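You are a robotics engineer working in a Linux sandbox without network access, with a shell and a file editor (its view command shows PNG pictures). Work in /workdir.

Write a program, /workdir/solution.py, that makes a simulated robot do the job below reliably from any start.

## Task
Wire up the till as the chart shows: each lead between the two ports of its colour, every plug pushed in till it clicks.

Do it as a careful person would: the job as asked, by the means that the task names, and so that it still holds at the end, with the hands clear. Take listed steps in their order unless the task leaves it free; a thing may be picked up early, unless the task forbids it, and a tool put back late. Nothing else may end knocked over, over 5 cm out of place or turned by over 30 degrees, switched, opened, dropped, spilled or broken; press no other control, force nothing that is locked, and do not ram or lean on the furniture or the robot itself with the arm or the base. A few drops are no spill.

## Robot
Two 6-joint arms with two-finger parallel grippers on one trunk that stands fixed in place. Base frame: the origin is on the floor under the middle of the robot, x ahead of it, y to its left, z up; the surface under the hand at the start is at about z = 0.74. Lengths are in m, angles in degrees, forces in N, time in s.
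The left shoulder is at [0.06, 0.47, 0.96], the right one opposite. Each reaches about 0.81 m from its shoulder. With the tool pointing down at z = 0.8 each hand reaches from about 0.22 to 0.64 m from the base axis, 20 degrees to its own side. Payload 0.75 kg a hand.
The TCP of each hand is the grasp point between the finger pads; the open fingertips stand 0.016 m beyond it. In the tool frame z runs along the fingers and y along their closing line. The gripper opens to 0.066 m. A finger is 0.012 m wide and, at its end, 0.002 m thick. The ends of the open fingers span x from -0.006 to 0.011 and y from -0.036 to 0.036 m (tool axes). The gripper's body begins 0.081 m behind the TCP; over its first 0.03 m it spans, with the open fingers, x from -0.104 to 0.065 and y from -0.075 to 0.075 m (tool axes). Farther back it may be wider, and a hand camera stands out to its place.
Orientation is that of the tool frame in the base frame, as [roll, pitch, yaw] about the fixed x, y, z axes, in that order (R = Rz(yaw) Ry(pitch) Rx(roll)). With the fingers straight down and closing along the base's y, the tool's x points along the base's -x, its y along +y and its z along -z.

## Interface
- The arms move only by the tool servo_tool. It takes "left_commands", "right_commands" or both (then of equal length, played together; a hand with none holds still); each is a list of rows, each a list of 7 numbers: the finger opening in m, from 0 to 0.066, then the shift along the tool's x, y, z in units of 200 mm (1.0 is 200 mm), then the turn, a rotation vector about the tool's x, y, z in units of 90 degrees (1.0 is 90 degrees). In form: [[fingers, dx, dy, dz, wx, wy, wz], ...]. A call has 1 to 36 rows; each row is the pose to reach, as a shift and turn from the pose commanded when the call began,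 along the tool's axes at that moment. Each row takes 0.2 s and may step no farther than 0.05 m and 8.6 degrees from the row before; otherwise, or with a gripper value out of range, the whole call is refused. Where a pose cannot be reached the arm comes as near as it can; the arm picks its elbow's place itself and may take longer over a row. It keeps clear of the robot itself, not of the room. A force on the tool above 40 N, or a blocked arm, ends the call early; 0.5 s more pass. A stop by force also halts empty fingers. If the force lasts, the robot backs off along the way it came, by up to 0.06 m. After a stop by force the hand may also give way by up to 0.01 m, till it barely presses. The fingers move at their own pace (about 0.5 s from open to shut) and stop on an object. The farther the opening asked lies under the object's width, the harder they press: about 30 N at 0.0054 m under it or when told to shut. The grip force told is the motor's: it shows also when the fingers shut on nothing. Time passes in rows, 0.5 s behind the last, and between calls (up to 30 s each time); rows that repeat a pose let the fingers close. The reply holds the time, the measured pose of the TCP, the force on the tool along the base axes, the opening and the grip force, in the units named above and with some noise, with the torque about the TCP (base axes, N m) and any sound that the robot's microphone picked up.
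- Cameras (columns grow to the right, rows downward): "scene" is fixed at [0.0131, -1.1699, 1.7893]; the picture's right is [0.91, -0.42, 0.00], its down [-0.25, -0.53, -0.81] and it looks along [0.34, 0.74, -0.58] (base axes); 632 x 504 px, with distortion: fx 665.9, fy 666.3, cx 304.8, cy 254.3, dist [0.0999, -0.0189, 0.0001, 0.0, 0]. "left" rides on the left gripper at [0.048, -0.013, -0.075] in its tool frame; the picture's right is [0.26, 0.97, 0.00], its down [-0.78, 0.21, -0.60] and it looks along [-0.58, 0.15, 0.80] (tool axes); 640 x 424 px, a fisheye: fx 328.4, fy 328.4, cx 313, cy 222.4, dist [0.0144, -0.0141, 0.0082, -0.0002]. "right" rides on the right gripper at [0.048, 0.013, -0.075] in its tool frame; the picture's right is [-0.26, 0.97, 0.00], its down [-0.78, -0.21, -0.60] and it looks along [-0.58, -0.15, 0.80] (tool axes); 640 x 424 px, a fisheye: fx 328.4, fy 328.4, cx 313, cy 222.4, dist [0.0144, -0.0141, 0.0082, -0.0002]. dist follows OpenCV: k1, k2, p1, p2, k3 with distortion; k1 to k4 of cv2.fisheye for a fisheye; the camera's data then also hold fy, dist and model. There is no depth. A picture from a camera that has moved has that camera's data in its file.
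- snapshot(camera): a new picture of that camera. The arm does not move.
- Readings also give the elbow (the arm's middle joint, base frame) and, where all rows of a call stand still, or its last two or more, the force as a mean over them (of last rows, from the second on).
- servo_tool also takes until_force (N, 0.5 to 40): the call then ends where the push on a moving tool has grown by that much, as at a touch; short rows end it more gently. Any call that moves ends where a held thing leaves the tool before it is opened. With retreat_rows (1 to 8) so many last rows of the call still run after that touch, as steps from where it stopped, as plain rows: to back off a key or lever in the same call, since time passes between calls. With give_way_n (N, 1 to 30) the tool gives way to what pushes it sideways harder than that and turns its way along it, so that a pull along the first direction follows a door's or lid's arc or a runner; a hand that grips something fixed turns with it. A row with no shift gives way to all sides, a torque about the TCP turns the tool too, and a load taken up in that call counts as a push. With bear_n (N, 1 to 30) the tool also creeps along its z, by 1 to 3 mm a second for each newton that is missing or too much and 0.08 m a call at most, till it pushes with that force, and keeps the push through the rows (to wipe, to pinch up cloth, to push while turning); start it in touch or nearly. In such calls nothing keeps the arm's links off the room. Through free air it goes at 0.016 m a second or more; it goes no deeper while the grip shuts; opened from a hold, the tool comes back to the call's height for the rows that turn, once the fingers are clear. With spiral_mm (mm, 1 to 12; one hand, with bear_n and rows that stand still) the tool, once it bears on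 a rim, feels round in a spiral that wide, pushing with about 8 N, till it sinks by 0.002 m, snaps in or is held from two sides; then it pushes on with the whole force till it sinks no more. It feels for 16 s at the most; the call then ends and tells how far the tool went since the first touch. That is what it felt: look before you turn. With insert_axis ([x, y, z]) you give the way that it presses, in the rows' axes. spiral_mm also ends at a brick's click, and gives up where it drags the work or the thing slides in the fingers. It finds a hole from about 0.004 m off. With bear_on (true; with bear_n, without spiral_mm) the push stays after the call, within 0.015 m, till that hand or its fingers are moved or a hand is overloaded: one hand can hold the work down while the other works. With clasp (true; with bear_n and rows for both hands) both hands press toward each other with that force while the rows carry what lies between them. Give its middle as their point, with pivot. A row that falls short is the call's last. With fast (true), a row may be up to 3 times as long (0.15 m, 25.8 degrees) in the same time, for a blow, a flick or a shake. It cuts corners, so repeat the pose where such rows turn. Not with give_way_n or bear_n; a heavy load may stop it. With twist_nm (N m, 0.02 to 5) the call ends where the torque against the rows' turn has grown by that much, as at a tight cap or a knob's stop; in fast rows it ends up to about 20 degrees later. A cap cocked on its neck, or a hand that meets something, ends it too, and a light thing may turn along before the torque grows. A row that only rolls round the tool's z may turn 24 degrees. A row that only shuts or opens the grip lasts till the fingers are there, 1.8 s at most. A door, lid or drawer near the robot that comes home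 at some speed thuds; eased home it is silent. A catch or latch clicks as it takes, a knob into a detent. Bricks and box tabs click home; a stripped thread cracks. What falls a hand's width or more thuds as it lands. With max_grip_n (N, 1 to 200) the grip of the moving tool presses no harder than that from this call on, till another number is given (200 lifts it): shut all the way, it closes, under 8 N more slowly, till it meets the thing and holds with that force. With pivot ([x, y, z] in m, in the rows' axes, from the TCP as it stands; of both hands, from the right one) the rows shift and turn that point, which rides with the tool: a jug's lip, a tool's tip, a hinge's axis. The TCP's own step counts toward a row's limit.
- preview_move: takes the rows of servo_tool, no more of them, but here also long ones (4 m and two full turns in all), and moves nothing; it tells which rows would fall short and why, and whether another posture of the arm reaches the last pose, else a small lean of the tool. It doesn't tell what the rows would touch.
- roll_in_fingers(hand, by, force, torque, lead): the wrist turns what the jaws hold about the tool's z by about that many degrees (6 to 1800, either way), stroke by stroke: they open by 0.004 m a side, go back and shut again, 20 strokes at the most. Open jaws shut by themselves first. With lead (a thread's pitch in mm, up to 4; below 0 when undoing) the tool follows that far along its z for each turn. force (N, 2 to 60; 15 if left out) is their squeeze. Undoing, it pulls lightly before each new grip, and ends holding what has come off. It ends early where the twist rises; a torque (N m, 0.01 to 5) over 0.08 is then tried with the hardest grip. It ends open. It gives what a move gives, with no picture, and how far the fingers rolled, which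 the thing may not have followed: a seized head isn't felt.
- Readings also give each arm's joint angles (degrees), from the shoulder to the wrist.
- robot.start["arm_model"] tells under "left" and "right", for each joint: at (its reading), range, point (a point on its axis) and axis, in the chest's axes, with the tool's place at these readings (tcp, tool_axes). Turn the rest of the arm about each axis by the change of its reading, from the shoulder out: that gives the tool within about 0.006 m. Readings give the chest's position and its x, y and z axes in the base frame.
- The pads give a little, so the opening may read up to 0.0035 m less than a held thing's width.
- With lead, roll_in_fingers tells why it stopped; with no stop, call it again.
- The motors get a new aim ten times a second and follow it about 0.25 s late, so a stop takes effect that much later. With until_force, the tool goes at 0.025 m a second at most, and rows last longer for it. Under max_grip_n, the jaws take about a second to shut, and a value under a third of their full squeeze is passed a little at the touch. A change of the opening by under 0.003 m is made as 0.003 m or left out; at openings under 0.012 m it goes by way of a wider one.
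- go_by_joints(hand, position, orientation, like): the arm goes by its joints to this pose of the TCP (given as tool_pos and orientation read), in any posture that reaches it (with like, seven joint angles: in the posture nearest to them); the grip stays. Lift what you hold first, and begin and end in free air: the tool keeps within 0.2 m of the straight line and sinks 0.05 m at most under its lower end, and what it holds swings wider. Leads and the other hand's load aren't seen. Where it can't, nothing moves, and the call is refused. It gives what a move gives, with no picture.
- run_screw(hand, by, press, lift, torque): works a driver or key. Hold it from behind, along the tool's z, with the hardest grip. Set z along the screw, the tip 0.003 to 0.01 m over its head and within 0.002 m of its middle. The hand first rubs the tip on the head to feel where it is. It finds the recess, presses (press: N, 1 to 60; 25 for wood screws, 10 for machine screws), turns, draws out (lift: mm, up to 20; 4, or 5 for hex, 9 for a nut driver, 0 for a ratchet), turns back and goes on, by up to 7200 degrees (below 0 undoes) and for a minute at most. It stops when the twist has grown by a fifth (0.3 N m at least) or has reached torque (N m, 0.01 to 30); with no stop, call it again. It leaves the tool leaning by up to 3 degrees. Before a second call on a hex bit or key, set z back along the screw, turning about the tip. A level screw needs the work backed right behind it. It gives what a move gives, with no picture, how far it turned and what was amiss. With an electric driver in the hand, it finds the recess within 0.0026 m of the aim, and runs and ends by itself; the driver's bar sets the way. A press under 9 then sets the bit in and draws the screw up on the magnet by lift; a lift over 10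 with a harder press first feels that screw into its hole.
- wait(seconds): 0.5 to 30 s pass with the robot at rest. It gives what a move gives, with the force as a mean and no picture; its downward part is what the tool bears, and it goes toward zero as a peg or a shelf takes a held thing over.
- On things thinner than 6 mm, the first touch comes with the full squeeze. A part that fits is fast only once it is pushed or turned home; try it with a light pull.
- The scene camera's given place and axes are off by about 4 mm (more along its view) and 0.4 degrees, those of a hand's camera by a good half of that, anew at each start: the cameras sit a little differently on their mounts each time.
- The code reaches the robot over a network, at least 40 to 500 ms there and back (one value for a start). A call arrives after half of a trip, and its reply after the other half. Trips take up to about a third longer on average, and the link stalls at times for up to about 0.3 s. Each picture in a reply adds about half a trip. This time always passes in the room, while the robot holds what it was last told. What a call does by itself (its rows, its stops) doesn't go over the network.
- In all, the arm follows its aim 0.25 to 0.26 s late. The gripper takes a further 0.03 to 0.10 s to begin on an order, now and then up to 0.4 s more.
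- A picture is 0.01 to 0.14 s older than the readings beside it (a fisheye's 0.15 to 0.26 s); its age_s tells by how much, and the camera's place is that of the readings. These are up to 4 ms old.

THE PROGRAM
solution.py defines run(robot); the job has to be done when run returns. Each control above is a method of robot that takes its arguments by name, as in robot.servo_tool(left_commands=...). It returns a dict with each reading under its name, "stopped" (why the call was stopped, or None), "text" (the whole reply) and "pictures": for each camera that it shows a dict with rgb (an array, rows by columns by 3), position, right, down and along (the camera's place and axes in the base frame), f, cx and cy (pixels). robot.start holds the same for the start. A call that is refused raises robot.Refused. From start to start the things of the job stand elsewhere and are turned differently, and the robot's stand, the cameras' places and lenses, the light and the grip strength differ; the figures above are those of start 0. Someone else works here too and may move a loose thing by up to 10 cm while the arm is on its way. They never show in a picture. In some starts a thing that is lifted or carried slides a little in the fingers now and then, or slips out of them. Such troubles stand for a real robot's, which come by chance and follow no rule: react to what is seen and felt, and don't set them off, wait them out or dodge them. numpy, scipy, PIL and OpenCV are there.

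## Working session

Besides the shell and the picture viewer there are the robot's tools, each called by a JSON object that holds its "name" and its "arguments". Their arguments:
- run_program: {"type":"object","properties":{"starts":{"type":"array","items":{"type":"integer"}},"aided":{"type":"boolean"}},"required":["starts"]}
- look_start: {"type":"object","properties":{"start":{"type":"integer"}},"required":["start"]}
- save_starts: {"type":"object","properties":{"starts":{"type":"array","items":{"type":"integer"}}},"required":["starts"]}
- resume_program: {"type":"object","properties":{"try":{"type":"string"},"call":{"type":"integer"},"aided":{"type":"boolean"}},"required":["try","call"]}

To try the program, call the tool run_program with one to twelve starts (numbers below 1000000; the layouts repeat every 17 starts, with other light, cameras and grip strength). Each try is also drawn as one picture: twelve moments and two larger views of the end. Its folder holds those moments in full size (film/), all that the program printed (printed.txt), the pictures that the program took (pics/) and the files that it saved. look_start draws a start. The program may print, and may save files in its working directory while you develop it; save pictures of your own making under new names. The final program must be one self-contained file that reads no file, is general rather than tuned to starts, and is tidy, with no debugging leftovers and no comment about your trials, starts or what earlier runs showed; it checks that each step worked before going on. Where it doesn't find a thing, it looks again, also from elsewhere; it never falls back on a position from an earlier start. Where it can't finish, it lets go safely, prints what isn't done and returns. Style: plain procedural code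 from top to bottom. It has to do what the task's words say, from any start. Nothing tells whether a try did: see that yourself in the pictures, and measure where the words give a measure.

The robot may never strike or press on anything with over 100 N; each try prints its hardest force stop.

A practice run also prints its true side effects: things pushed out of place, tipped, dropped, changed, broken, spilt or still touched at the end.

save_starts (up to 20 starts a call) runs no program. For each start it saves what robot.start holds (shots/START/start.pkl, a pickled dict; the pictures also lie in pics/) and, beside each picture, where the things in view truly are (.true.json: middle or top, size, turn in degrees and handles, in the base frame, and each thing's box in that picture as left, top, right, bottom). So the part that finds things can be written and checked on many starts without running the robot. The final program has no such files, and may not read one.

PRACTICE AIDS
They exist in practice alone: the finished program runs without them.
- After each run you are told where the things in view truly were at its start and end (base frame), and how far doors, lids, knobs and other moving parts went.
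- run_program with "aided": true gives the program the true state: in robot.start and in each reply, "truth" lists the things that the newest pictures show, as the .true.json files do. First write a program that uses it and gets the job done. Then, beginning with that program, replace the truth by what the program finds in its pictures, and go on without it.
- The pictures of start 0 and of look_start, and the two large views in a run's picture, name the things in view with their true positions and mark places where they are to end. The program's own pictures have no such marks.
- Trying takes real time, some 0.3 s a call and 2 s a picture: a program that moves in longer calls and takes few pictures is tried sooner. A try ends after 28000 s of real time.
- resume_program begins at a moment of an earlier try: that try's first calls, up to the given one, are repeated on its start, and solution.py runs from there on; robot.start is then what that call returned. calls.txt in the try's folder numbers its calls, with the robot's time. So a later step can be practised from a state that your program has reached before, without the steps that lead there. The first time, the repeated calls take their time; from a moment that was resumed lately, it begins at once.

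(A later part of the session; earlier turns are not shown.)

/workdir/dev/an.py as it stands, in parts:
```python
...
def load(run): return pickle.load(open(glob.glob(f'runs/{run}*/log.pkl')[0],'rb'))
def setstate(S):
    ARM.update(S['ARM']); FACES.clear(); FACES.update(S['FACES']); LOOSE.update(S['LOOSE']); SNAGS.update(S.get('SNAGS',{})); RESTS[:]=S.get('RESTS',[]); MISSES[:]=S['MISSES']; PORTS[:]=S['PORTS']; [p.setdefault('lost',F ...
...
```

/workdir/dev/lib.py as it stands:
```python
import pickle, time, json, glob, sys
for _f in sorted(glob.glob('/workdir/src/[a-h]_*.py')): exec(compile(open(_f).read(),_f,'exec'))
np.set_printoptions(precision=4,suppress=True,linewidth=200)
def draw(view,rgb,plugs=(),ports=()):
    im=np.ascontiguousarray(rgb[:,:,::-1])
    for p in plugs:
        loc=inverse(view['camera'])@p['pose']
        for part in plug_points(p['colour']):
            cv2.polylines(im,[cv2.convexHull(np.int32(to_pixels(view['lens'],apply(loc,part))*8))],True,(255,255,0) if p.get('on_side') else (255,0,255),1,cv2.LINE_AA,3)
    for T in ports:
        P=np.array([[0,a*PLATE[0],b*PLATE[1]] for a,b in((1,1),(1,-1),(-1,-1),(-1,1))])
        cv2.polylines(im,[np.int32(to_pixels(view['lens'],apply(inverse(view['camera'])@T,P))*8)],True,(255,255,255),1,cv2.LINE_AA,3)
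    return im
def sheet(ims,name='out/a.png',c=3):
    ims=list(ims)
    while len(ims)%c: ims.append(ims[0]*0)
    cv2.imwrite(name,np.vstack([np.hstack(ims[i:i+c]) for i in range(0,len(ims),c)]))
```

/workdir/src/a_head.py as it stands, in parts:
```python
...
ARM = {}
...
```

```bash
cd /workdir; grep -E "TOUCH|PRESS|TRUE" runs/045_start16/printed.txt | cut -c1-260; echo; for s in 13 10 2; do grep -E "PRESS|TRUE" runs/045_start$s/printed.txt | cut -c1-260; echo; done
```

```text
[75]    TOUCH printer yellow left 2.1,0.0,-0.2(1.6) => False
[86]    PRESS printer yellow left 6.4(3.0) 10.0(5.0) 13.4(5.0) 17.1(5.0) 19.1(5.0) 20.6(5.0) 22.5(5.0) 24.0(5.0) 25.3(5.0) 26.6(5.0) 28.1(5.0) [28.1 -1.8  0.1] [-6. 11. -3.] 7 => False
          TRUE depth 9.0 y -0.3 z 0.785 plug yaw 5.0 tilt 91 dev [0.643, 0.139] 3.0
[157]    TOUCH printer yellow left 2.9,0.1,-0.1(2.3) => False
[161]    PRESS printer yellow left 6.9(3.0) 10.3(5.0) 13.3(5.0) 16.5(5.0) [16.5  1.5  0.3] [ 3. -1.  0.] 15 => True
          TRUE depth 12.2 y 0.2 z 0.785 plug yaw 6.0 tilt 91 dev [0.623, 0.14] 6.0
[219]    TOUCH cash drawer yellow left 2.0,0.2,-0.8(1.6) => False
[223]    PRESS cash drawer yellow left 5.9(3.0) 8.9(5.0) 12.7(5.0) 15.5(5.0) [15.5  0.9  0.2] [ 3.  2. -2.] 14 => True
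          TRUE depth 13.1 y -0.2 z 0.785 plug yaw 8.0 tilt 91 dev [0.646, 0.368] 8.0
[254]    TOUCH scale green right 0.2,0.4,0.5(2.3) => False
[258]    PRESS scale green right 2.7(3.0) 4.2(5.0) 5.8(5.0) 7.1(5.0) [ 7.1  0.4 -0. ] [-2. -5. -3.] 9 => True
          TRUE depth 7.5 y -0.0 z 0.785 plug yaw 0.0 tilt 91 dev [0.618, -0.345] -1.0
[325]    TOUCH printer red left 1.7,0.2,0.1(1.3) => False
[329]    PRESS printer red left 4.7(3.0) 6.6(5.0) 9.1(5.0) 11.1(5.0) [11.1  0.9 -0.5] [-3. 10. -2.] 8 => True
          TRUE depth 9.5 y -0.8 z 0.785 plug yaw 7.0 tilt 90 dev [0.624, 0.14] 5.0
[362]    TOUCH till green right 0.5,0.7,0.4(1.7) => False
[368]    PRESS till green right 3.3(3.0) 4.7(5.0) 5.9(5.0) 8.0(5.0) 9.6(5.0) 10.9(5.0) [10.9  0.1 -0.3] [ 1. -3.  1.] 10 => True
          TRUE depth 7.9 y -1.1 z 0.784 plug yaw -1.0 tilt 92 dev [0.61, -0.089] -2.0
[401]    TOUCH till blue right 1.9,1.0,0.5(2.5) => False
[405]    PRESS till blue right 4.8(3.0) 5.9(5.0) 7.1(5.0) 9.1(5.0) [ 9.1  0.3 -1.8] [ -8. -19.  -2.] 6 => True
          TRUE depth 7.0 y -1.1 z 0.784 plug yaw 0.0 tilt 92 dev [0.61, -0.089] -2.0
[442]    TOUCH printer blue left 1.8,-0.6,-0.2(2.6) => False
[454]    PRESS printer blue left 5.2(3.0) 7.8(5.0) 10.0(5.0) 12.5(5.0) 13.9(5.0) 15.3(5.0) 16.7(5.0) 18.4(5.0) 19.7(5.0) 20.6(5.0) 22.8(5.0) 23.9(5.0) [23.9 -3.  -1.3] [-4. 16. -1.] 7 => False
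          TRUE depth 5.4 y 0.5 z 0.785 plug yaw 5.0 tilt 90 dev [0.637, 0.144] 9.0
[476]    TOUCH printer blue left 1.9,-0.2,-1.3(1.3) => False
[487]    PRESS printer blue left 4.3(3.0) 7.3(5.0) 10.0(5.0) 12.6(5.0) 14.3(5.0) 16.5(5.0) 17.6(5.0) 19.8(5.0) 21.2(5.0) 22.8(5.0) 24.2(5.0) [24.2 -1.1 -2.9] [-7. 17. -0.] 6 => False
          TRUE depth 4.1 y 1.9 z 0.784 plug yaw 6.0 tilt 93 dev [0.649, 0.15] 12.0
[553]    TOUCH till red right 2.5,-0.1,-0.7(2.6) => False
[555]    PRESS till red right 6.1(3.0) 10.0(5.0) [10.  -0.5 -0.8] [ -5. -10.   1.] 4 => True
          TRUE depth 9.0 y -1.1 z 0.785 plug yaw 0.0 tilt 89 dev [0.61, -0.089] -2.0

[58]    PRESS cash drawer yellow left 7.0(3.0) 9.2(5.0) 11.5(5.0) 13.9(5.0) [13.9  0.3  0.2] [ 1.  3. -2.] 12 => True
          TRUE depth 11.8 y -0.3 z 0.785 plug yaw -3.0 tilt 91 dev [0.661, 0.269] -3.0
[102]    PRESS printer yellow left 5.1(3.0) 8.3(5.0) 10.4(5.0) 11.5(5.0) 14.6(5.0) 17.3(5.0) 20.1(5.0) [20.1  2.  -0.3] [ 6.  2. -1.] 20 => True
          TRUE depth 11.5 y 1.0 z 0.785 plug yaw 0.0 tilt 91 dev [0.638, 0.038] 0.0
[138]    PRESS scale green right 4.3(3.0) 6.6(5.0) 8.8(5.0) [ 8.8  0.2 -0.2] [-3. -4. -0.] 8 => True
          TRUE depth 7.9 y -0.6 z 0.785 plug yaw -14.0 tilt 90 dev [0.609, -0.467] -14.0
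[174]    PRESS till green right 4.8(3.0) 6.6(5.0) 8.3(5.0) [ 8.3 -0.1 -0.7] [-0. -4. -2.] 13 => True
          TRUE depth 8.3 y 0.0 z 0.785 plug yaw 1.0 tilt 89 dev [0.631, -0.183] 1.0
[208]    PRESS till red right 5.3(3.0) 7.7(5.0) 9.9(5.0) [ 9.9 -0.3 -0.2] [-8. -7.  2.] 5 => True
          TRUE depth 9.0 y 0.0 z 0.785 plug yaw 1.0 tilt 89 dev [0.631, -0.183] 1.0
[266]    PRESS till blue right 5.1(3.0) 6.2(5.0) 8.1(5.0) 9.7(5.0) [ 9.7 -0.2 -0.5] [-5. -9.  0.] 8 => True
          TRUE depth 8.7 y 0.0 z 0.786 plug yaw 2.0 tilt 89 dev [0.631, -0.183] 1.0
[326]    PRESS printer red left 3.6(3.0) 7.1(5.0) 9.0(5.0) [ 9.   2.  -0.7] [ 3.  4. -1.] 18 => True
          TRUE depth 9.0 y -0.9 z 0.785 plug yaw 1.0 tilt 90 dev [0.638, 0.039] -1.0
[450]    PRESS printer blue right 2.3(3.0) 4.5(5.0) 6.2(5.0) 8.2(5.0) 10.5(5.0) 13.1(5.0) 15.7(5.0) 18.3(5.0) 20.5(5.0) 22.9(5.0) [22.9 -1.5 -3.6] [-2. -9.  1.] 15 => False
          TRUE depth 2.6 y 1.9 z 0.783 plug yaw -2.0 tilt 95 dev [0.644, 0.04] 1.0
[764]    PRESS printer blue right 2.0(3.0) 3.8(5.0) 5.9(5.0) 7.6(5.0) 9.6(5.0) 12.1(5.0) 14.4(5.0) 17.3(5.0) 19.3(5.0) 22.1(5.0) [22.1 -1.7 -1.7] [-14. -26.  -2.] 10 => False
          TRUE depth 4.7 y -0.2 z 0.783 plug yaw 2.0 tilt 95 dev [0.651, 0.04] 2.0
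[887]    PRESS printer blue right 3.3(3.0) 5.4(5.0) 6.5(5.0) 7.2(5.0) 8.6(5.0) 10.1(5.0) 12.7(5.0) 15.0(5.0) 18.0(5.0) 20.7(5.0) [20.7 -1.3  0.4] [-10. -19.  -2.] 7 => True
          TRUE depth 7.7 y -0.5 z 0.784 plug yaw 4.0 tilt 93 dev [0.654, 0.041] 3.0

[100]    PRESS cash drawer yellow left 7.4(3.0) 9.5(5.0) 10.3(5.0) 10.6(5.0) 11.1(6.3) 11.8(6.3) 13.9(6.3) 15.9(5.8) [15.9 -1.1 -0.7] [-2. 16. -1.] 6 => True
          TRUE depth 12.6 y 1.2 z 0.785 plug yaw 13.0 tilt 91 dev [0.621, 0.207] 14.0
[141]    PRESS till blue right 4.4(3.0) 5.8(5.0) 6.2(5.0) 8.4(6.3) 9.7(5.8) [ 9.7 -0.3 -0.9] [-0. -6. -1.] 10 => True
          TRUE depth 8.5 y -0.0 z 0.786 plug yaw 1.0 tilt 88 dev [0.59, -0.29] 0.0
[183]    PRESS till red right 5.1(3.0) 9.3(5.0) 11.2(5.0) [11.2  0.3 -0.1] [-1. -3. -3.] 11 => True
          TRUE depth 10.0 y 0.0 z 0.785 plug yaw 0.0 tilt 90 dev [0.59, -0.29] 0.0
[229]    PRESS printer red right 7.1(3.0) 9.6(5.0) 11.7(5.0) [11.7  0.6 -1.6] [-19. -26.  -5.] 14 => True
          TRUE depth 9.9 y -0.5 z 0.785 plug yaw 177.0 tilt 89 dev [0.606, -0.07] -3.0
[381]    PRESS scale green right 0.7(3.0) 1.6(5.0) 2.3(5.0) 2.8(5.0) 3.4(6.0) 3.8(6.0) 4.8(7.0) 5.7(7.0) 6.7(7.0) [6.7 0.3 0.1] [ 2. -0. -2.] 13 => True
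          TRUE depth 6.9 y 0.1 z 0.786 plug yaw -5.0 tilt 88 dev [0.599, -0.562] -7.0
[440]    PRESS printer blue right 3.2(3.0) 5.4(5.0) 7.4(5.0) 9.4(5.0) [ 9.4 -1.2 -1.3] [-1. -7.  1.] 10 => True
          TRUE depth 8.1 y 1.3 z 0.785 plug yaw -3.0 tilt 90 dev [0.606, -0.071] -2.0
[494]    PRESS printer yellow left 3.1(3.0) 5.4(5.0) 7.8(5.0) 10.2(5.0) [10.2 -0.3  0.7] [ 3.  3. -1.] 17 => True
          TRUE depth 12.7 y 0.4 z 0.785 plug yaw -2.0 tilt 91 dev [0.606, -0.071] -2.0
[700]    PRESS till green right 3.8(3.0) 6.4(5.0) 8.7(5.0) [ 8.7 -0.7 -0.6] [-4. -4. -0.] 7 => True
          TRUE depth 8.5 y -1.0 z 0.785 plug yaw 1.0 tilt 90 dev [0.59, -0.29] 0.0

[60]    PRESS cash drawer yellow left 8.0(3.0) 10.1(5.0) 10.8(5.0) 11.5(5.0) 12.8(5.0) 15.2(5.0) [15.2  1.  -0.9] [ 4.  1. -1.] 12 => True
          TRUE depth 12.3 y -0.8 z 0.784 plug yaw 12.0 tilt 92 dev [0.544, 0.341] 11.0
[100]    PRESS printer blue right 1.9(3.0) 3.5(5.0) 6.5(5.0) 8.8(5.0) 12.0(5.0) 14.8(5.0) 16.7(5.0) [16.7 -4.9 -8.8] [ 4. -1.  4.] 25 => True
          TRUE depth 8.1 y 2.3 z 0.785 plug yaw -6.0 tilt 90 dev [0.516, 0.081] -2.0
[139]    PRESS scale green right 2.0(3.0) 3.8(5.0) 6.5(5.0) 8.4(5.0) [ 8.4 -0.3 -0.3] [ 5. -1.  2.] 13 => True
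          TRUE depth 8.5 y -1.0 z 0.785 plug yaw -1.0 tilt 91 dev [0.503, -0.384] -2.0
[197]    PRESS till green right 4.1(3.0) 5.6(5.0) 7.7(5.0) 9.3(5.0) [ 9.3 -0.3 -0.4] [-0. -5. -1.] 9 => True
          TRUE depth 8.5 y 0.0 z 0.785 plug yaw 0.0 tilt 89 dev [0.54, -0.14] 0.0
[310]    PRESS printer yellow left 7.4(3.0) 9.8(5.0) 12.2(5.0) 14.8(5.0) [14.8  1.2 -0.5] [ 0.  6. -4.] 10 => True
          TRUE depth 12.7 y 0.4 z 0.784 plug yaw -2.0 tilt 91 dev [0.516, 0.082] -2.0
[401]    PRESS printer red left 6.0(3.0) 9.6(5.0) 11.8(5.0) [11.8  0.4 -0.6] [-1.  7. -4.] 10 => True
          TRUE depth 8.9 y -1.6 z 0.785 plug yaw -2.0 tilt 91 dev [0.516, 0.082] -3.0
```

```bash
cd /workdir; cat dev/t50.py; ls shots | head -40; cat > dev/t54.py <<'EOF'
exec(open('dev/an.py').read())
L=load('045_start15'); setstate(L[3]['state'])
print({k:ARM['left'][k] for k in ('upper','fore','tool','crank','shoulder')})
print(L[0]['arm_model']['left']['range'])
import json
for s in range(17):
    f=glob.glob(f'shots/{s}/pics/*scene.true.json')
    if not f: continue
    T=json.load(open(f[0])); T=T if isinstance(T,list) else T.get('things',T)
    print(s,[(t['name'].split()[-1],t['centre'][:2],t.get('yaw')) for t in T if 'plug' not in t['name'] and 'lead' not in t['name']])
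EOF
python dev/t54.py
```

```text
# top view of all layouts from truth
import pickle, numpy as np, cv2
COL={'yellow':(0,200,230),'red':(0,0,230),'blue':(230,80,0),'green':(0,170,0)}
ims=[]
for s in range(17):
    d=pickle.load(open(f'shots/{s}/start.pkl','rb'))
    import json
    T={}
    for cam in ('scene','left','right'):
        for t in json.load(open(f'shots/{s}/pics/000_{cam}.true.json'))['things']: T[(t['name'],tuple(t['centre']))]=t
    im=np.full((300,640,3),255,np.uint8); k=480
    px=lambda p:(int(280-p[1]*k),int(300-(p[0]-0.13)*k))
    cv2.line(im,px((0.174,1)),px((0.174,-1)),(0,0,0),1)
    for t in T.values():
        c=t['name'].split()[0]
        if 'lead' in t['name']: cv2.polylines(im,[np.array([px(p) for p in t['corners']])],True,COL[c],1)
        elif 'plug' in t['name']:
            a=np.radians(t['yaw']+90); e=np.array([np.cos(a),np.sin(a)])*0.024
            cv2.line(im,px(np.array(t['centre'][:2])-e),px(np.array(t['centre'][:2])+e),COL[c],6)
        elif any(n in t['name'] for n in('till c','printer','drawer','scale')):
            a=np.radians(t['yaw']); R=np.array([[np.cos(a),-np.sin(a)],[np.sin(a),np.cos(a)]])
            P=[np.array(t['centre'][:2])+R@(np.array(t['size'][:2])/2*q) for q in((1,1),(1,-1),(-1,-1),(-1,1))]
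            cv2.polylines(im,[np.array([px(p) for p in P])],True,(60,60,60),1)
    cv2.putText(im,str(s),(5,25),0,1,(0,0,0),2); cv2.rectangle(im,(0,0),(639,299),(0,0,0),1); ims.append(im)
ims.append(ims[0]*0)
cv2.imwrite('out/a.png',np.vstack([np.hstack(ims[i*3:i*3+3]) for i in range(6)]))
0
1
10
11
12
13
14
15
16
2
3
4
5
6
7
8
9
{'upper': np.float64(0.30588332743057445), 'fore': np.float64(0.29995311300268246), 'tool': np.float64(0.199714646433355), 'crank': np.float64(0.19593874878698286), 'shoulder': array([0.0602, 0.47  , 0.9599])}
[[-175.0, 175.0], [-104.0, 70.0], [0.0, 0.0], [2.0, 178.0], [-175.0, 175.0], [-105.0, 126.0], [-175.0, 175.0]]
0 [('printer', [0.582, 0.152], -90.0), ('computer', [0.619, -0.083], -90.0)]
1 [('printer', [0.58, -0.01], -90.0), ('computer', [0.602, -0.231], -88.0), ('drawer', [0.594, 0.224], -85.0), ('scale', [0.59, -0.486], -91.0)]
2 [('computer', [0.54, -0.14], -90.0), ('printer', [0.512, 0.083], -95.0), ('drawer', [0.544, 0.341], -79.0), ('scale', [0.503, -0.384], -92.0)]
3 [('computer', [0.599, -0.146], -88.0), ('printer', [0.562, 0.084], -90.0), ('drawer', [0.6, 0.324], -88.0)]
4 [('printer', [0.626, 0.045], -91.0), ('drawer', [0.638, 0.286], -82.0), ('computer', [0.608, -0.189], -89.0)]
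5 [('printer', [0.63, 0.04], -90.0), ('computer', [0.618, -0.191], -94.0)]
6 [('printer', [0.619, 0.083], -93.0), ('computer', [0.645, -0.144], -91.0), ('drawer', [0.69, 0.348], -80.0)]
7 [('computer', [0.592, -0.145], -87.0), ('printer', [0.555, 0.078], -90.0), ('scale', [0.584, -0.413], -93.0), ('drawer', [0.631, 0.317], -88.0)]
8 [('computer', [0.579, -0.139], -93.0), ('printer', [0.616, 0.09], -87.0), ('scale', [0.595, -0.409], -99.0)]
9 [('printer', [0.58, 0.09], -90.0), ('computer', [0.596, -0.135], -87.0)]
10 [('computer', [0.59, -0.29], -90.0), ('printer', [0.606, -0.07], -93.0), ('drawer', [0.62, 0.208], -77.0)]
11 [('computer', [0.602, -0.087], -90.0), ('printer', [0.63, 0.14], -90.0), ('scale', [0.621, -0.34], -84.0), ('drawer', [0.655, 0.403], -75.0)]
12 [('printer', [0.615, 0.041], -93.0), ('drawer', [0.695, 0.271], -90.0)]
13 [('computer', [0.631, -0.183], -89.0), ('printer', [0.635, 0.039], -89.0)]
14 [('printer', [0.525, 0.084], -90.0), ('computer', [0.547, -0.145], -91.0), ('drawer', [0.622, 0.329], -83.0), ('scale', [0.519, -0.426], -101.0)]
15 [('printer', [0.63, 0.04], -90.0), ('computer', [0.683, -0.187], -87.0)]
16 [('computer', [0.61, -0.089], -92.0), ('printer', [0.632, 0.141], -87.0), ('drawer', [0.653, 0.378], -86.0), ('scale', [0.618, -0.345], -91.0)]
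```

```bash
cd /workdir; python - <<'EOF'
import cv2,numpy as np
a=cv2.imread('runs/045_start16/film/03_'+[f for f in __import__('os').listdir('runs/045_start16/film') if f.startswith('03_')][0][3:])
print(a.shape)
b=cv2.imread('shots/16/pics/000_scene.png')
cv2.imwrite('out/a.png',np.hstack([cv2.resize(a,(1000,int(1000*a.shape[0]/a.shape[1])))[:700] if a.shape[0]*1000/a.shape[1]>=700 else cv2.copyMakeBorder(cv2.resize(a,(1000,int(1000*a.shape[0]/a.shape[1]))),0,700-int(1000*a.shape[0]/a.shape[1]),0,0,0),cv2.resize(b[40:320,220:580],(900,700),interpolation=cv2.INTER_CUBIC)]))
EOF
```

```text
(400, 640, 3)
```

View /workdir/out/a.png

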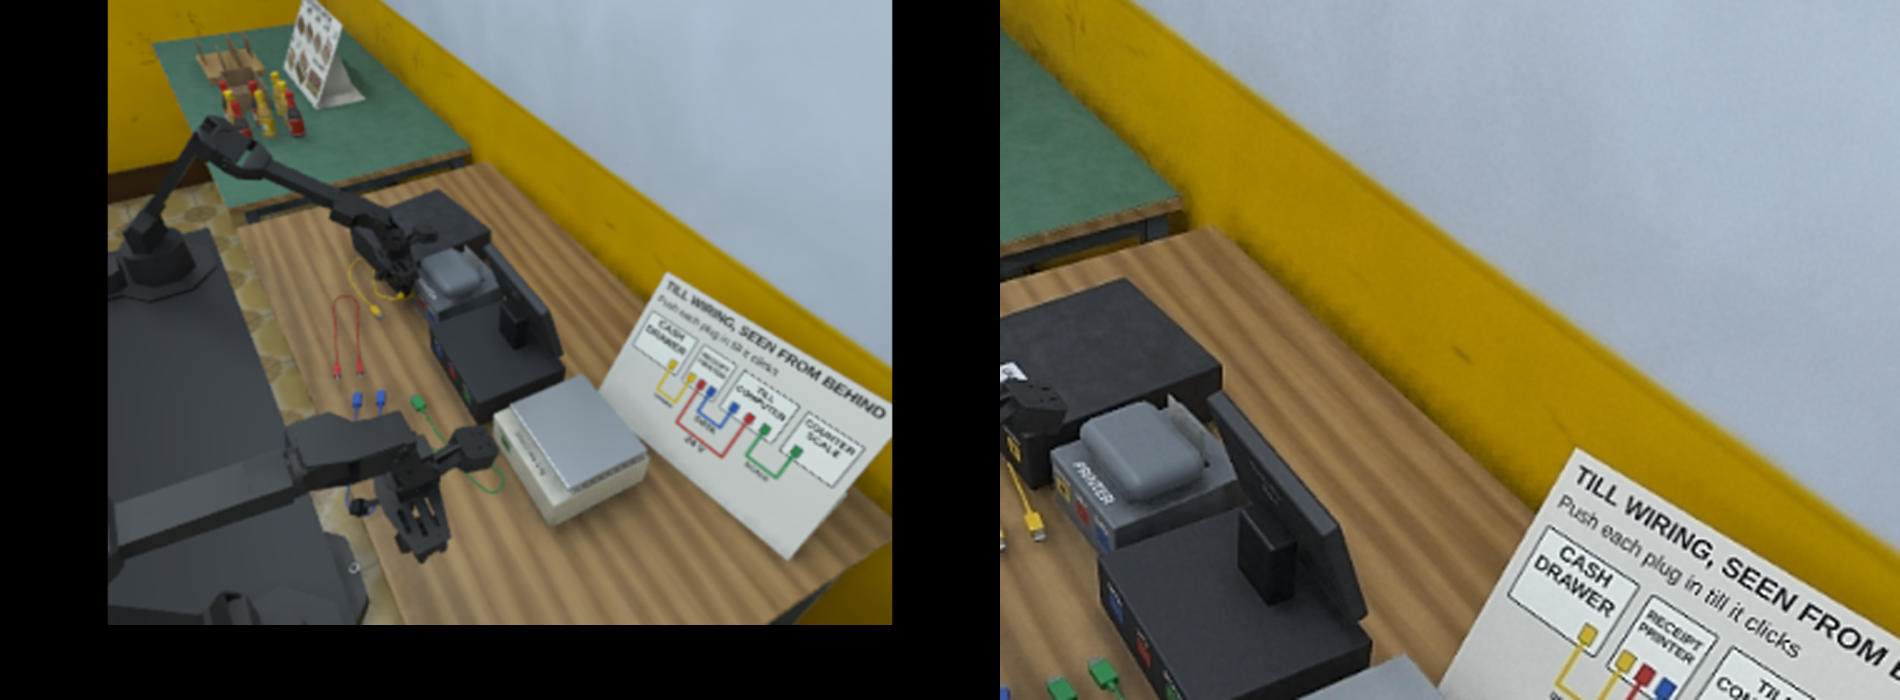

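```bash
cd /workdir; sed -n 438,446p runs/045_start16/calls.txt | cut -c1-150; grep -n "\[4[2-4][0-9]\]" runs/045_start16/printed.txt | cut -c1-200; ls dev/*.py | tr '\n' ' '; grep -l "restore(" dev/*.py
```

```text
438 1004.4 s servo_tool
439 1005.7 s servo_tool
440 1007.0 s servo_tool
441 1008.5 s servo_tool
442 1009.9 s servo_tool
443 1017.4 s servo_tool
444 1024.9 s servo_tool
445 1032.4 s servo_tool
446 1040.0 s servo_tool
181:[426]    caught_cord -> False
182:[426]    check_load -> True [-3.3  0.9 17. ] tilt 22.5 side False firm False w 0.0159
183:[426]    pick -> [-3.3  0.9 17. ] tilt 22.5 side False firm True w 0.0159
184:[426] t=986.6 plug_in left printer blue room 13
185:[429]    check_load -> True [-2.9  0.8 16.4] tilt 22.7 side False firm True w 0.0159
186:[429]    check_port -> True [540.7  83.8 785.4] [0.  0.  5.6] tip [-43.1  -1.1   2.1]
187:[431]    check_load -> True [-2.9  0.7 16.3] tilt 22.6 side False firm True w 0.0159
188:[431]    check_port -> True [540.9  83.7 785.5] [0.  0.  5.6] tip [-26.5   0.1   1.3]
189:[442]    TOUCH printer blue left 1.8,-0.6,-0.2(2.6) => False
dev/an.py dev/base.py dev/base2.py dev/cam.py dev/col.py dev/e1.py dev/e10.py dev/e11.py dev/e12.py dev/e13.py dev/e14.py dev/e15.py dev/e16.py dev/e17.py dev/e18.py dev/e19.py dev/e2.py dev/e20.py dev/e21.py dev/e22.py dev/e23.py dev/e24.py dev/e25.py dev/e3.py dev/e4.py dev/e5.py dev/e6.py dev/e7.py dev/e8.py dev/e9.py dev/ed.py dev/err0.py dev/full.py dev/geo.py dev/kin.py dev/lib.py dev/mont.py dev/rec.py dev/sheet.py dev/t1.py dev/t10.py dev/t11.py dev/t12.py dev/t13.py dev/t14.py dev/t15.py dev/t16.py dev/t17.py dev/t18.py dev/t19.py dev/t2.py dev/t20.py dev/t21.py dev/t22.py dev/t23.py dev/t24.py dev/t25.py dev/t26.py dev/t27.py dev/t28.py dev/t29.py dev/t3.py dev/t30.py dev/t31.py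 dev/t32.py dev/t33.py dev/t34.py dev/t35.py dev/t36.py dev/t37.py dev/t38.py dev/t39.py dev/t4.py dev/t40.py dev/t41.py dev/t42.py dev/t43.py dev/t44.py dev/t45.py dev/t46.py dev/t47.py dev/t48.py dev/t49.py dev/t5.py dev/t50.py dev/t51.py dev/t52.py dev/t53.py dev/t54.py dev/t6.py dev/t7.py dev/t8.py dev/t9.py dev/trace.py dev/v.py dev/vis.py dev/x.py dev/x_k.py dev/x_old.py dev/zoom.py dev/e10.py
dev/e11.py
dev/e12.py
dev/e13.py
dev/e16.py
dev/e17.py
dev/e18.py
dev/e19.py
dev/e20.py
dev/e21.py
dev/e22.py
dev/e23.py
dev/e24.py
dev/e25.py
dev/e8.py
dev/e9.py
dev/trace.py
```

```bash
cd /workdir; for f in e16 e17 e18 e19 e20; do echo "== $f"; cat dev/$f.py; done; ls runs | grep -v "^04[45]" | tr '\n' ' '
```

```text
== e16
def main(robot):
    restore('/workdir/runs/013_start0',26)
    for h in HANDS:
        e=ARM[h]['errors']; set_up_arm(robot.start,h); ARM[h]['errors']=e
    C=np.array([0.36,0.1,0.88]); R=tool_turn(80*RAD,55*RAD)
    travel(robot,'right',post('right',0.3,0.3,1.0,0,30)); ARM['left']['opening']=0.016
    travel(robot,'left',frame(C,tool_turn(0,0)))
    travel(robot,'right',frame(C+[-0.03,-0.17,0.09],R))
    for yaw in (-10,35,80,-100):
        travel(robot,'left',frame(C,tool_turn(yaw*RAD,0))); look(robot,'right')
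== e17
def kpress(robot,hand,port,slope,start=5.0,every=3,top=30):
    arm, inward, colour = ARM[hand], port_pose(port)[:3, 0], port["colour"]
    tip = tip_local(hand); ax=port_pose(port)[:3,:3]
    first, push, depths, moved = tip_in_port(hand, port)[0], 1.5, [0.0], 0.0
    HEARD.clear(); down=0
    for k in range(40):
        more = 1.5 if moved < 0.0005 else 0.0
        push += more
        d=max(0,slope*(push-start))-down; down+=d
        step = readings_for(hand, shifted(true_tool(hand), inward * moved)) - arm["joints"]
        step_aim(robot, hand, step + (more * inward+[0,0,-d]) @ jacobian(hand, tip) / STIFFNESS, rows=2)
        t=tip_in_port(hand,port)
        moved = max(0, t[0] - first - depths[-1]); depths.append(depths[-1] + moved)
        s=f'[{len(LOG)-1}] push {push:.1f} down {down:.1f} tip {(t*1000).round(1)} F {((FREE[0]-arm["force"])@ax).round(0)} |{np.linalg.norm(arm["force"]):.0f}|'
        done=any("snap" in x for x in HEARD) or depths[-1] > TIP[colour] + 0.006 or np.linalg.norm(arm["force"]) > 37
        if k%every==every-1 or done:
            listen(robot.snapshot(camera=hand)); s+=' '+rel(port)
        print(s)
        if done: return
def main(robot):
    restore('/workdir/runs/013_start0',249)
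    hand='left'; port=[p for p in PORTS if p['device']=='printer' and p['colour']=='red'][0]
    ARM[hand].setdefault('force',np.zeros(3))
    off=np.zeros(2); line_up(robot,hand,port,off); touch(robot,hand,port,off)
    kpress(robot,hand,port,1.0)
== e18
def main(robot):
    restore('/workdir/runs/013_start0',249)
    hand='left'; port=[p for p in PORTS if p['device']=='printer' and p['colour']=='red'][0]; arm=ARM[hand]
    arm.setdefault('force',np.zeros(3))
    off=np.zeros(2); line_up(robot,hand,port,off); touch(robot,hand,port,off)
    kpress(robot,hand,port,0.4,top=13,every=9)
    ease_off(robot,hand); plug=true_tool(hand)@arm['load']['pose']; set_fingers(robot,hand,0.024); snap(robot,hand,port,'open')
    pose=shifted(true_tool(hand),(0.001,0,-0.014))
    go_straight(robot,hand,pose,step=0.005); settle(robot,hand,pose); snap(robot,hand,port,'low')
    set_fingers(robot,hand,0.0); print('w',arm['width']); snap(robot,hand,port,'shut')
    arm['load']['pose']=inverse(true_tool(hand))@plug
    FREE[0]=arm['force']
    kpress(robot,hand,port,1.0,start=3)
== e19
def main(robot):
    restore('/workdir/runs/013_start0',249)
    hand='left'; port=[p for p in PORTS if p['device']=='printer' and p['colour']=='red'][0]; arm=ARM[hand]
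    arm.setdefault('force',np.zeros(3))
    off=np.zeros(2); line_up(robot,hand,port,off); touch(robot,hand,port,off)
    kpress(robot,hand,port,0.3,top=13,every=9)
    plug=port_pose(port)@frame((tip_in_port(hand,port)[0]-0.025,0,0))
    ease_off(robot,hand); set_fingers(robot,hand,0.024); snap(robot,hand,port,'open')
    R=tool_turn(0,25*RAD); grip=frame(np.array([-0.015-0.007,0,0])-R@PAD,R)
    for A in (0.04,0.05,0.06,0.07,0.08,0.09,0.1):
        if stroke(robot,hand,port,plug,grip,0.008,0.035,A): break
== e20
def main(robot):
    restore('/workdir/runs/013_start0',249)
    hand='left'; port=[p for p in PORTS if p['device']=='printer' and p['colour']=='red'][0]; arm=ARM[hand]
    arm.setdefault('force',np.zeros(3))
    off=np.zeros(2); line_up(robot,hand,port,off); touch(robot,hand,port,off)
    kpress(robot,hand,port,0.2,top=12,every=9)
    plug=port_pose(port)@frame((tip_in_port(hand,port)[0]-0.025,0,0))
    ease_off(robot,hand); set_fingers(robot,hand,0.024); snap(robot,hand,port,'open')
    R=tool_turn(0,25*RAD); pose=plug@frame(np.array([0.008,0,0.0005])-R@PAD,R)
    for _ in range(8):
        e=(pose-true_tool(hand))[:3,3]@port_pose(port)[:3,:3]
        if e[0]<0.0007: break
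        creep(robot,hand,port,[np.clip(0.5*e[0],0.001,0.004),*(0.6*e[1:])])
    print('err',(e*1000).round(1)); snap(robot,hand,port,'front')
    set_fingers(robot,hand,0.0); print('w',arm['width']); snap(robot,hand,port,'shut')
    arm['load']['pose']=inverse(true_tool(hand))@plug
    kpress(robot,hand,port,0.7,start=5,every=2)
002_start0 003_start0 004_start0 004_start7 005_start0 006_start0 007_start0 008_start0 009_start0 010_start0 011_start0 012_start0 013_start0 014_start0 015_start0 016_start0 017_start0 018_start0 019_start0 020_start0 021_start0 022_start0 023_start0 024_start0 025_start1 025_start3 025_start6 026_start0 027_start0 028_start0 029_start0 030_start0 031_start0 032_start0 033_start0 033_start1 033_start3 033_start6 033_start7 033_start8 034_start3 035_start3 036_start3 037_start3 038_start3 039_start3 040_start3 041_start3 042_start3 043_start3 
```

```bash
cd /workdir; for f in e21 e22 e23 e24 e25; do echo "== $f"; cat dev/$f.py; done; for r in 022 023 024 026 027 028 029 030 031 032; do echo "=== $r"; grep -E "push|wig|stroke|TRUE" runs/${r}_start0/printed.txt | tail -9 | cut -c1-190; done
```

```text
== e21
def main(robot):
    restore('/workdir/runs/013_start0',249)
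    hand='left'; port=[p for p in PORTS if p['device']=='printer' and p['colour']=='red'][0]; arm=ARM[hand]
    arm.setdefault('force',np.zeros(3))
    off=np.zeros(2); line_up(robot,hand,port,off); touch(robot,hand,port,off)
    kpress(robot,hand,port,0.2,top=12,every=9)
    regrip_front(robot,hand,port)
    wpress(robot,hand,port,0.7,start=5,every=2,most=12,w=5,wfrom=11)
== e22
def main(robot):
    restore('/workdir/runs/013_start0',147)
    hand='right'; port=[p for p in PORTS if p['device']=='scale'][0]; arm=ARM[hand]
    arm.setdefault('force',np.zeros(3))
    off=np.zeros(2); line_up(robot,hand,port,off); touch(robot,hand,port,off)
    wpress(robot,hand,port,0.3,start=5,every=2,most=4,w=5,wfrom=7)
== e23
def main(robot):
    restore('/workdir/runs/013_start0',249)
    hand='left'; port=[p for p in PORTS if p['device']=='printer' and p['colour']=='red'][0]; arm=ARM[hand]
    arm.setdefault('force',np.zeros(3))
    plug_in(robot,hand,port); snap=listen(robot.snapshot(camera=hand)); print(rel(port))
    p=[p for p in PORTS if p['device']=='printer' and p['colour']=='blue'][0]; p['lost']=True
    ARM[hand]['opening']=0.066
    FACES['printer']=FACES['printer']@frame((0.02,0.02,0),rot_z(0.2)); find_again(robot,p)
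== e24
def pop():
    L=open('/workdir/dev/queue.txt').read().strip().split('\n'); open('/workdir/dev/queue.txt','w').write('\n'.join(L[1:])+'\n'); print('VARIANT',L[0]); return eval('dict('+L[0]+')')
def row(tag,hand,port):
    a=ARM[hand]; print(tag,(tip_in_port(hand,port)*1000).round(1),'dq',((a['joints']-joints_for(hand,a['aim']))/RAD).round(2),'F',a['force'],a['width'])
def shot(robot,hand,port):
    listen(robot.snapshot(camera=hand)); print('         ',rel(port))
def main(robot):
    restore('/workdir/runs/033_start3',437); hand='left'; port=[p for p in PORTS if p['device']=='printer' and p['colour']=='blue'][0]; a=ARM[hand]
    row('start',hand,port); shot(robot,hand,port)
    pull_out(robot,hand,port); row('out',hand,port)
    go_straight(robot,hand,tool_at_port(port,a['load']['pose'],-0.026),step=0.008); row('in',hand,port)
    for k in range(2): send(robot,hand,[a['aim']]*20); row('still',hand,port)
    aim=a['aim']
    for k in range(3): send(robot,hand,[twisted(hand,aim,x) for x in [WIGGLE, WIGGLE, -WIGGLE, -WIGGLE]*3]+[aim]*2); row('wig',hand,port)
    for k in range(2):
        creep(robot,hand,port,[0.003,0,0]); row('creep',hand,port)
    aim=a['aim']
    for k in range(2): send(robot,hand,[twisted(hand,aim,x) for x in [0.06, 0.06, -0.06, -0.06]*3]+[aim]*2); row('wig small',hand,port)
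    for k in range(2):
        creep(robot,hand,port,[0.003,0,0]); row('creep',hand,port)
    aim=a['aim']
    for k in range(2): send(robot,hand,[twisted(hand,aim,x) for x in [0.06, -0.06]*8]+[aim]*2); row('wig fast',hand,port)
== e25
def pop():
    L=open('/workdir/dev/queue.txt').read().strip().split('\n'); open('/workdir/dev/queue.txt','w').write('\n'.join(L[1:])+'\n'); print('VARIANT',L[0]); return eval('dict('+L[0]+')')
def row(tag,hand,port):
    a=ARM[hand]; print(tag,(tip_in_port(hand,port)*1000).round(1),'dq',((a['joints']-joints_for(hand,a['aim']))/RAD).round(2),'F',a['force'].round(0),a['width'])
def shot(robot,hand,port):
    listen(robot.snapshot(camera=hand)); print('         ',rel(port))
def main(robot):
    V=pop(); restore('/workdir/runs/'+V.get('run','033_start3'),V.get('call',437)); hand=V.get('hand','left'); port=[p for p in PORTS if (p['device'],p['colour'])==V.get('port',('printer','blue'))][0]; a=ARM[hand]
    row('start',hand,port); HEARD.clear()
    axes=port_pose(port)[:3,:3]; inward=axes[:,0]
    depth=tip_in_port(hand,port)[0]; moved=0; push=0
    for k,target in enumerate(V['push']):
        more=target-push; push=target
        step = readings_for(hand, shifted(true_tool(hand), inward * moved)) - a["joints"]
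        aim = pose_for(hand, joints_for(hand, a["aim"]) + step + more * inward @ jacobian(hand, held_tip(hand)) / STIFFNESS)
        A=V['amp']*RAD; kind=V.get('kind','tw'); pat=V.get('pat',[1,1,-1,-1]*7)
        if kind=='tw': rows=[twisted(hand,aim,A*x) for x in pat]
        if kind=='j6': rows=[aim@frame(turn=rot_z(A*x)) for x in pat]
        if kind=='z': rows=[shifted(aim,(0,0,V['amp']*0.001*x)) for x in pat]
        if kind=='y': rows=[shifted(aim,axes[:,1]*V['amp']*0.001*x) for x in pat]
        if kind=='roll':
            P=inverse(true_tool(hand))@frame(apply(true_tool(hand),held_tip(hand)),axes); rows=[aim@P@frame(turn=rot_x(A*x))@inverse(P) for x in pat]
        send(robot,hand,rows+[aim]*2)
        moved = max(0, tip_in_port(hand, port)[0] - depth); depth+=moved
        row(f'P{push}',hand,port)
        if k%3==2 or clicked(): shot(robot,hand,port)
        if clicked(): print('CLICK'); break
        if depth>0.02: break
=== 022
=== 023
=== 024
=== 026
[45] push 28.5 down 23.5 tip [  9.4   0.3 -14.6] F [11. 11. -9.] |23|
[46] push 30.0 down 25.0 tip [ 10.    0.6 -15.3] F [10. 11. -9.] |22| TRUE depth 5.0 y 0.0 z 0.775 plug yaw -2.0 tilt 117 dev [0.582, 0.152] 0.0
[48] push 30.0 down 25.0 tip [ 10.3   0.6 -15.8] F [11. 12. -8.] |23|
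[49] push 31.5 down 26.5 tip [ 10.6   0.3 -16.2] F [ 9. 14. -9.] |22|
[50] push 33.0 down 28.0 tip [ 12.1   0.9 -18.4] F [ 8. 16. -8.] |21| TRUE depth 6.0 y 0.0 z 0.772 plug yaw -2.0 tilt 124 dev [0.582, 0.152] 0.0
[52] push 33.0 down 28.0 tip [ 12.6   0.8 -19.2] F [10. 15. -8.] |23|
[53] push 34.5 down 29.5 tip [ 13.    0.9 -19.9] F [10. 14. -8.] |22|
[54] push 36.0 down 31.0 tip [ 13.5   0.9 -20.2] F [10. 17. -9.] |24| TRUE depth 9.0 y 1.0 z 0.768 plug yaw -1.0 tilt 136 dev [0.582, 0.152] 0.0
[56] push 37.5 down 32.5 tip [ 17.8  13.8 -26.4] F [ 6. 15. -9.] |20| TRUE depth 7.0 y -1.9 z 0.768 plug yaw -1.0 tilt 136 dev [0.584, 0.153] -1.0
=== 027
[67] push 31.5 down 28.5 tip [ 9.7  1.7 -8.1] F [ 20.   2. -13.] |26| TRUE depth 5.0 y 0.0 z 0.78 plug yaw -1.0 tilt 103 dev [0.582, 0.152] 0.0
[69] push 33.0 down 30.0 tip [10.   1.7 -8.6] F [ 21.   1. -13.] |27|
[70] push 34.5 down 31.5 tip [10.2  1.8 -8.8] F [ 20.   5. -15.] |27|
[71] push 36.0 down 33.0 tip [10.9  1.9 -9.8] F [ 18.   6. -14.] |24| TRUE depth 5.0 y 0.0 z 0.78 plug yaw -1.0 tilt 103 dev [0.582, 0.153] 0.0
[73] push 36.0 down 33.0 tip [ 11.2   1.9 -10.1] F [ 22.   4. -14.] |28|
[74] push 37.5 down 34.5 tip [ 11.2   1.9 -10.2] F [ 20.   7. -19.] |29|
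[75] push 39.0 down 36.0 tip [ 11.9   2.1 -11.5] F [ 18.   9. -17.] |27| TRUE depth 6.0 y 0.0 z 0.778 plug yaw 1.0 tilt 109 dev [0.582, 0.153] 0.0
[77] push 39.0 down 36.0 tip [ 12.1   2.1 -11.9] F [ 18.  10. -16.] |27|
[78] push 40.5 down 37.5 tip [ 12.3   2.2 -11.9] F [ 22.   6. -17.] |30| TRUE depth 6.0 y 0.0 z 0.778 plug yaw 1.0 tilt 109 dev [0.582, 0.153] 0.0
=== 028
[23] push 13.5 down 2.5 tip [ 4.1 -0.5  0.8] F [ 6.  6. -3.] |16| TRUE depth 4.0 y -1.0 z 0.785 plug yaw 0.0 tilt 90 dev [0.582, 0.152] 0.0
[27] open TRUE depth 4.0 y -1.0 z 0.785 plug yaw 0.0 tilt 90 dev [0.582, 0.152] 0.0
[35] stroke run 0.035 A 0.04 err [-0.1  0.3 -0.2] after [  1.    2.2 -13.5] w 0.0076 heard None TRUE depth 4.0 y 0.0 z 0.784 plug yaw 0.0 tilt 93 dev [0.582, 0.152] 0.0
[42] stroke run 0.035 A 0.05 err [-0.7  0.3 -0.2] after [  1.7   2.3 -13.9] w 0.0076 heard None TRUE depth 4.0 y 0.0 z 0.783 plug yaw -1.0 tilt 94 dev [0.582, 0.152] 0.0
[49] stroke run 0.035 A 0.06 err [-0.2  0.2 -0. ] after [  1.4   2.6 -14.3] w 0.0076 heard None TRUE depth 4.0 y 1.0 z 0.783 plug yaw -3.0 tilt 94 dev [0.582, 0.152] 0.0
[56] stroke run 0.035 A 0.07 err [ 0.3 -0.  -0.1] after [ -0.1   2.3 -14.9] w 0.0076 heard None TRUE depth 4.0 y 0.0 z 0.783 plug yaw -2.0 tilt 96 dev [0.583, 0.152] 0.0
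[63] stroke run 0.035 A 0.08 err [-0.6  0.9 -0.6] after [  0.8   1.9 -14.8] w 0.0076 heard None TRUE depth 3.0 y 2.0 z 0.782 plug yaw -1.0 tilt 97 dev [0.586, 0.152] 1.0
[70] stroke run 0.035 A 0.09 err [-0.3 -0.7 -0.1] after [  2.2   2.9 -14.6] w 0.0076 heard None TRUE depth 4.0 y 2.9 z 0.784 plug yaw -4.0 tilt 92 dev [0.595, 0.151] 2.0
[77] stroke run 0.035 A 0.1 err [-0.4  0.5 -0.4] after [  1.2   2.2 -13.9] w 0.0076 heard None TRUE depth 6.0 y 1.8 z 0.784 plug yaw -2.0 tilt 92 dev [0.597, 0.151] 2.0
=== 029
[48] push 16.5 down 8.0 tip [ 4.2 -0.3 -0.5] F [10.  6. -8.] |22| TRUE depth 5.0 y 0.0 z 0.785 plug yaw 0.0 tilt 91 dev [0.582, 0.152] 0.0
[50] push 18.0 down 9.1 tip [ 4.6 -0.3 -0.5] F [ 14.   4. -10.] |26|
[51] push 19.5 down 10.1 tip [ 4.7 -0.1 -0.6] F [ 14.   5. -10.] |27| TRUE depth 5.0 y -1.0 z 0.784 plug yaw 0.0 tilt 92 dev [0.582, 0.152] 0.0
[53] push 21.0 down 11.2 tip [ 4.9 -0.1 -1. ] F [ 13.   7. -10.] |26|
[54] push 22.5 down 12.2 tip [ 4.9 -0.1 -1. ] F [ 15.   6. -11.] |28| TRUE depth 5.0 y -1.0 z 0.784 plug yaw 0.0 tilt 93 dev [0.582, 0.152] 0.0
[56] push 24.0 down 13.3 tip [ 5.  -0.  -1.2] F [ 14.   8. -13.] |28|
[57] push 25.5 down 14.3 tip [ 5.2 -0.1 -1.5] F [ 15.  10. -14.] |29| TRUE depth 5.0 y -1.0 z 0.784 plug yaw 0.0 tilt 93 dev [0.582, 0.152] 0.0
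[59] push 27.0 down 15.4 tip [ 5.4 -0.2 -1.9] F [ 21.   3. -12.] |33|
[60] push 28.5 down 16.4 tip [ 5.6 -0.3 -2.1] F [ 23.   2. -15.] |37| TRUE depth 5.0 y -1.0 z 0.783 plug yaw 0.0 tilt 95 dev [0.582, 0.152] 0.0
=== 030
[41] push 7.5 down 1.8 tip [ 4.7 -0.3 -0.1] F [ 5.  4. -5.] |17| w 0.0118 TRUE depth 5.0 y -1.0 z 0.784 plug yaw 0.0 tilt 92 dev [0.582, 0.152] 0.0
[43] push 9.0 down 2.8 tip [ 4.8 -0.3 -0.1] F [ 5.  4. -6.] |17| w 0.0118
[44] push 10.5 down 3.8 tip [ 4.8 -0.4 -0.2] F [10.  0. -6.] |22| w 0.0118 TRUE depth 5.0 y -1.0 z 0.784 plug yaw 0.0 tilt 92 dev [0.582, 0.152] 0.0
[46] push 12.0 down 4.9 tip [ 5.5 -0.3 -0.1] F [ 6.  4. -4.] |17| w 0.0118
[47] push 12.0 down 4.9 tip [ 5.8 -0.4 -0.2] F [ 7.  5. -5.] |18| w 0.0118 TRUE depth 6.0 y -1.0 z 0.784 plug yaw 0.0 tilt 92 dev [0.582, 0.152] 0.0
[49] push 13.5 down 5.9 tip [ 6.5 -0.6 -0.4] F [ 6.  7. -6.] |17| w 0.0118
[50] push 13.5 down 5.9 tip [ 7.3 -0.6 -0.6] F [ 7.  7. -7.] |19| w 0.0118 TRUE depth 7.0 y -1.0 z 0.784 plug yaw 0.0 tilt 93 dev [0.582, 0.152] 0.0
[52] push 13.5 down 5.9 tip [ 8.2 -0.5 -0.7] F [ 9.  3. -7.] |21| w 0.0118
[53] push 13.5 down 5.9 tip [ 8.7 -0.7 -0.9] F [ 6.  7. -7.] |18| w 0.0118 TRUE depth 8.0 y -1.0 z 0.784 plug yaw 0.0 tilt 93 dev [0.582, 0.152] 0.0
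=== 031
[24] push 9.0 down 1.2 tip [ 3.6  0.5 -1.4] F [  3. -11.  -1.] |9| w 0.0198
[25] push 9.0 down 1.2 tip [ 4.   0.5 -1.6] F [  3. -10.  -1.] |9| w 0.0198 TRUE depth 5.2 y -0.3 z 0.784 plug yaw -25.0 tilt 94 dev [0.572, -0.367] -25.0
[27] push 10.5 down 1.6 tip [ 4.5  0.3 -1.7] F [ 6. -5. -1.] |13| w 0.0198
[28] push 12.0 down 2.1 tip [ 5.5  0.5 -1.6] F [  5. -10.  -2.] |12| w 0.0198 TRUE depth 6.1 y 0.1 z 0.783 plug yaw -25.0 tilt 94 dev [0.572, -0.367] -25.0
[30] push 12.0 down 2.1 tip [ 6.6  0.2 -1.4] F [ 6. -7. -2.] |12| w 0.0198
[31] push 12.0 down 2.1 tip [ 7.4  0.4 -1.4] F [ 6. -7.  0.] |12| w 0.0198 TRUE depth 7.0 y 0.6 z 0.783 plug yaw -24.0 tilt 95 dev [0.572, -0.368] -25.0
[33] push 12.0 down 2.1 tip [ 8.3  0.5 -1.1] F [ 8. -1. -1.] |16| w 0.0198
[34] push 12.0 down 2.1 tip [ 9.6  0.8 -0.7] F [ 5. -7. -4.] |13| w 0.0198 TRUE depth 7.0 y 0.6 z 0.783 plug yaw -25.0 tilt 95 dev [0.572, -0.368] -25.0
[36] push 12.0 down 2.1 tip [10.4  0.3 -0. ] F [ 7. -7. -3.] |14| w 0.0198 TRUE depth 7.0 y 0.6 z 0.783 plug yaw -24.0 tilt 95 dev [0.572, -0.368] -25.0
=== 032
          TRUE depth 9.0 y -1.0 z 0.784 plug yaw 1.0 tilt 92 dev [0.582, 0.152] 0.0
TRUE depth 9.0 y -1.0 z 0.784 plug yaw 1.0 tilt 92 dev [0.582, 0.152] 0.0
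```

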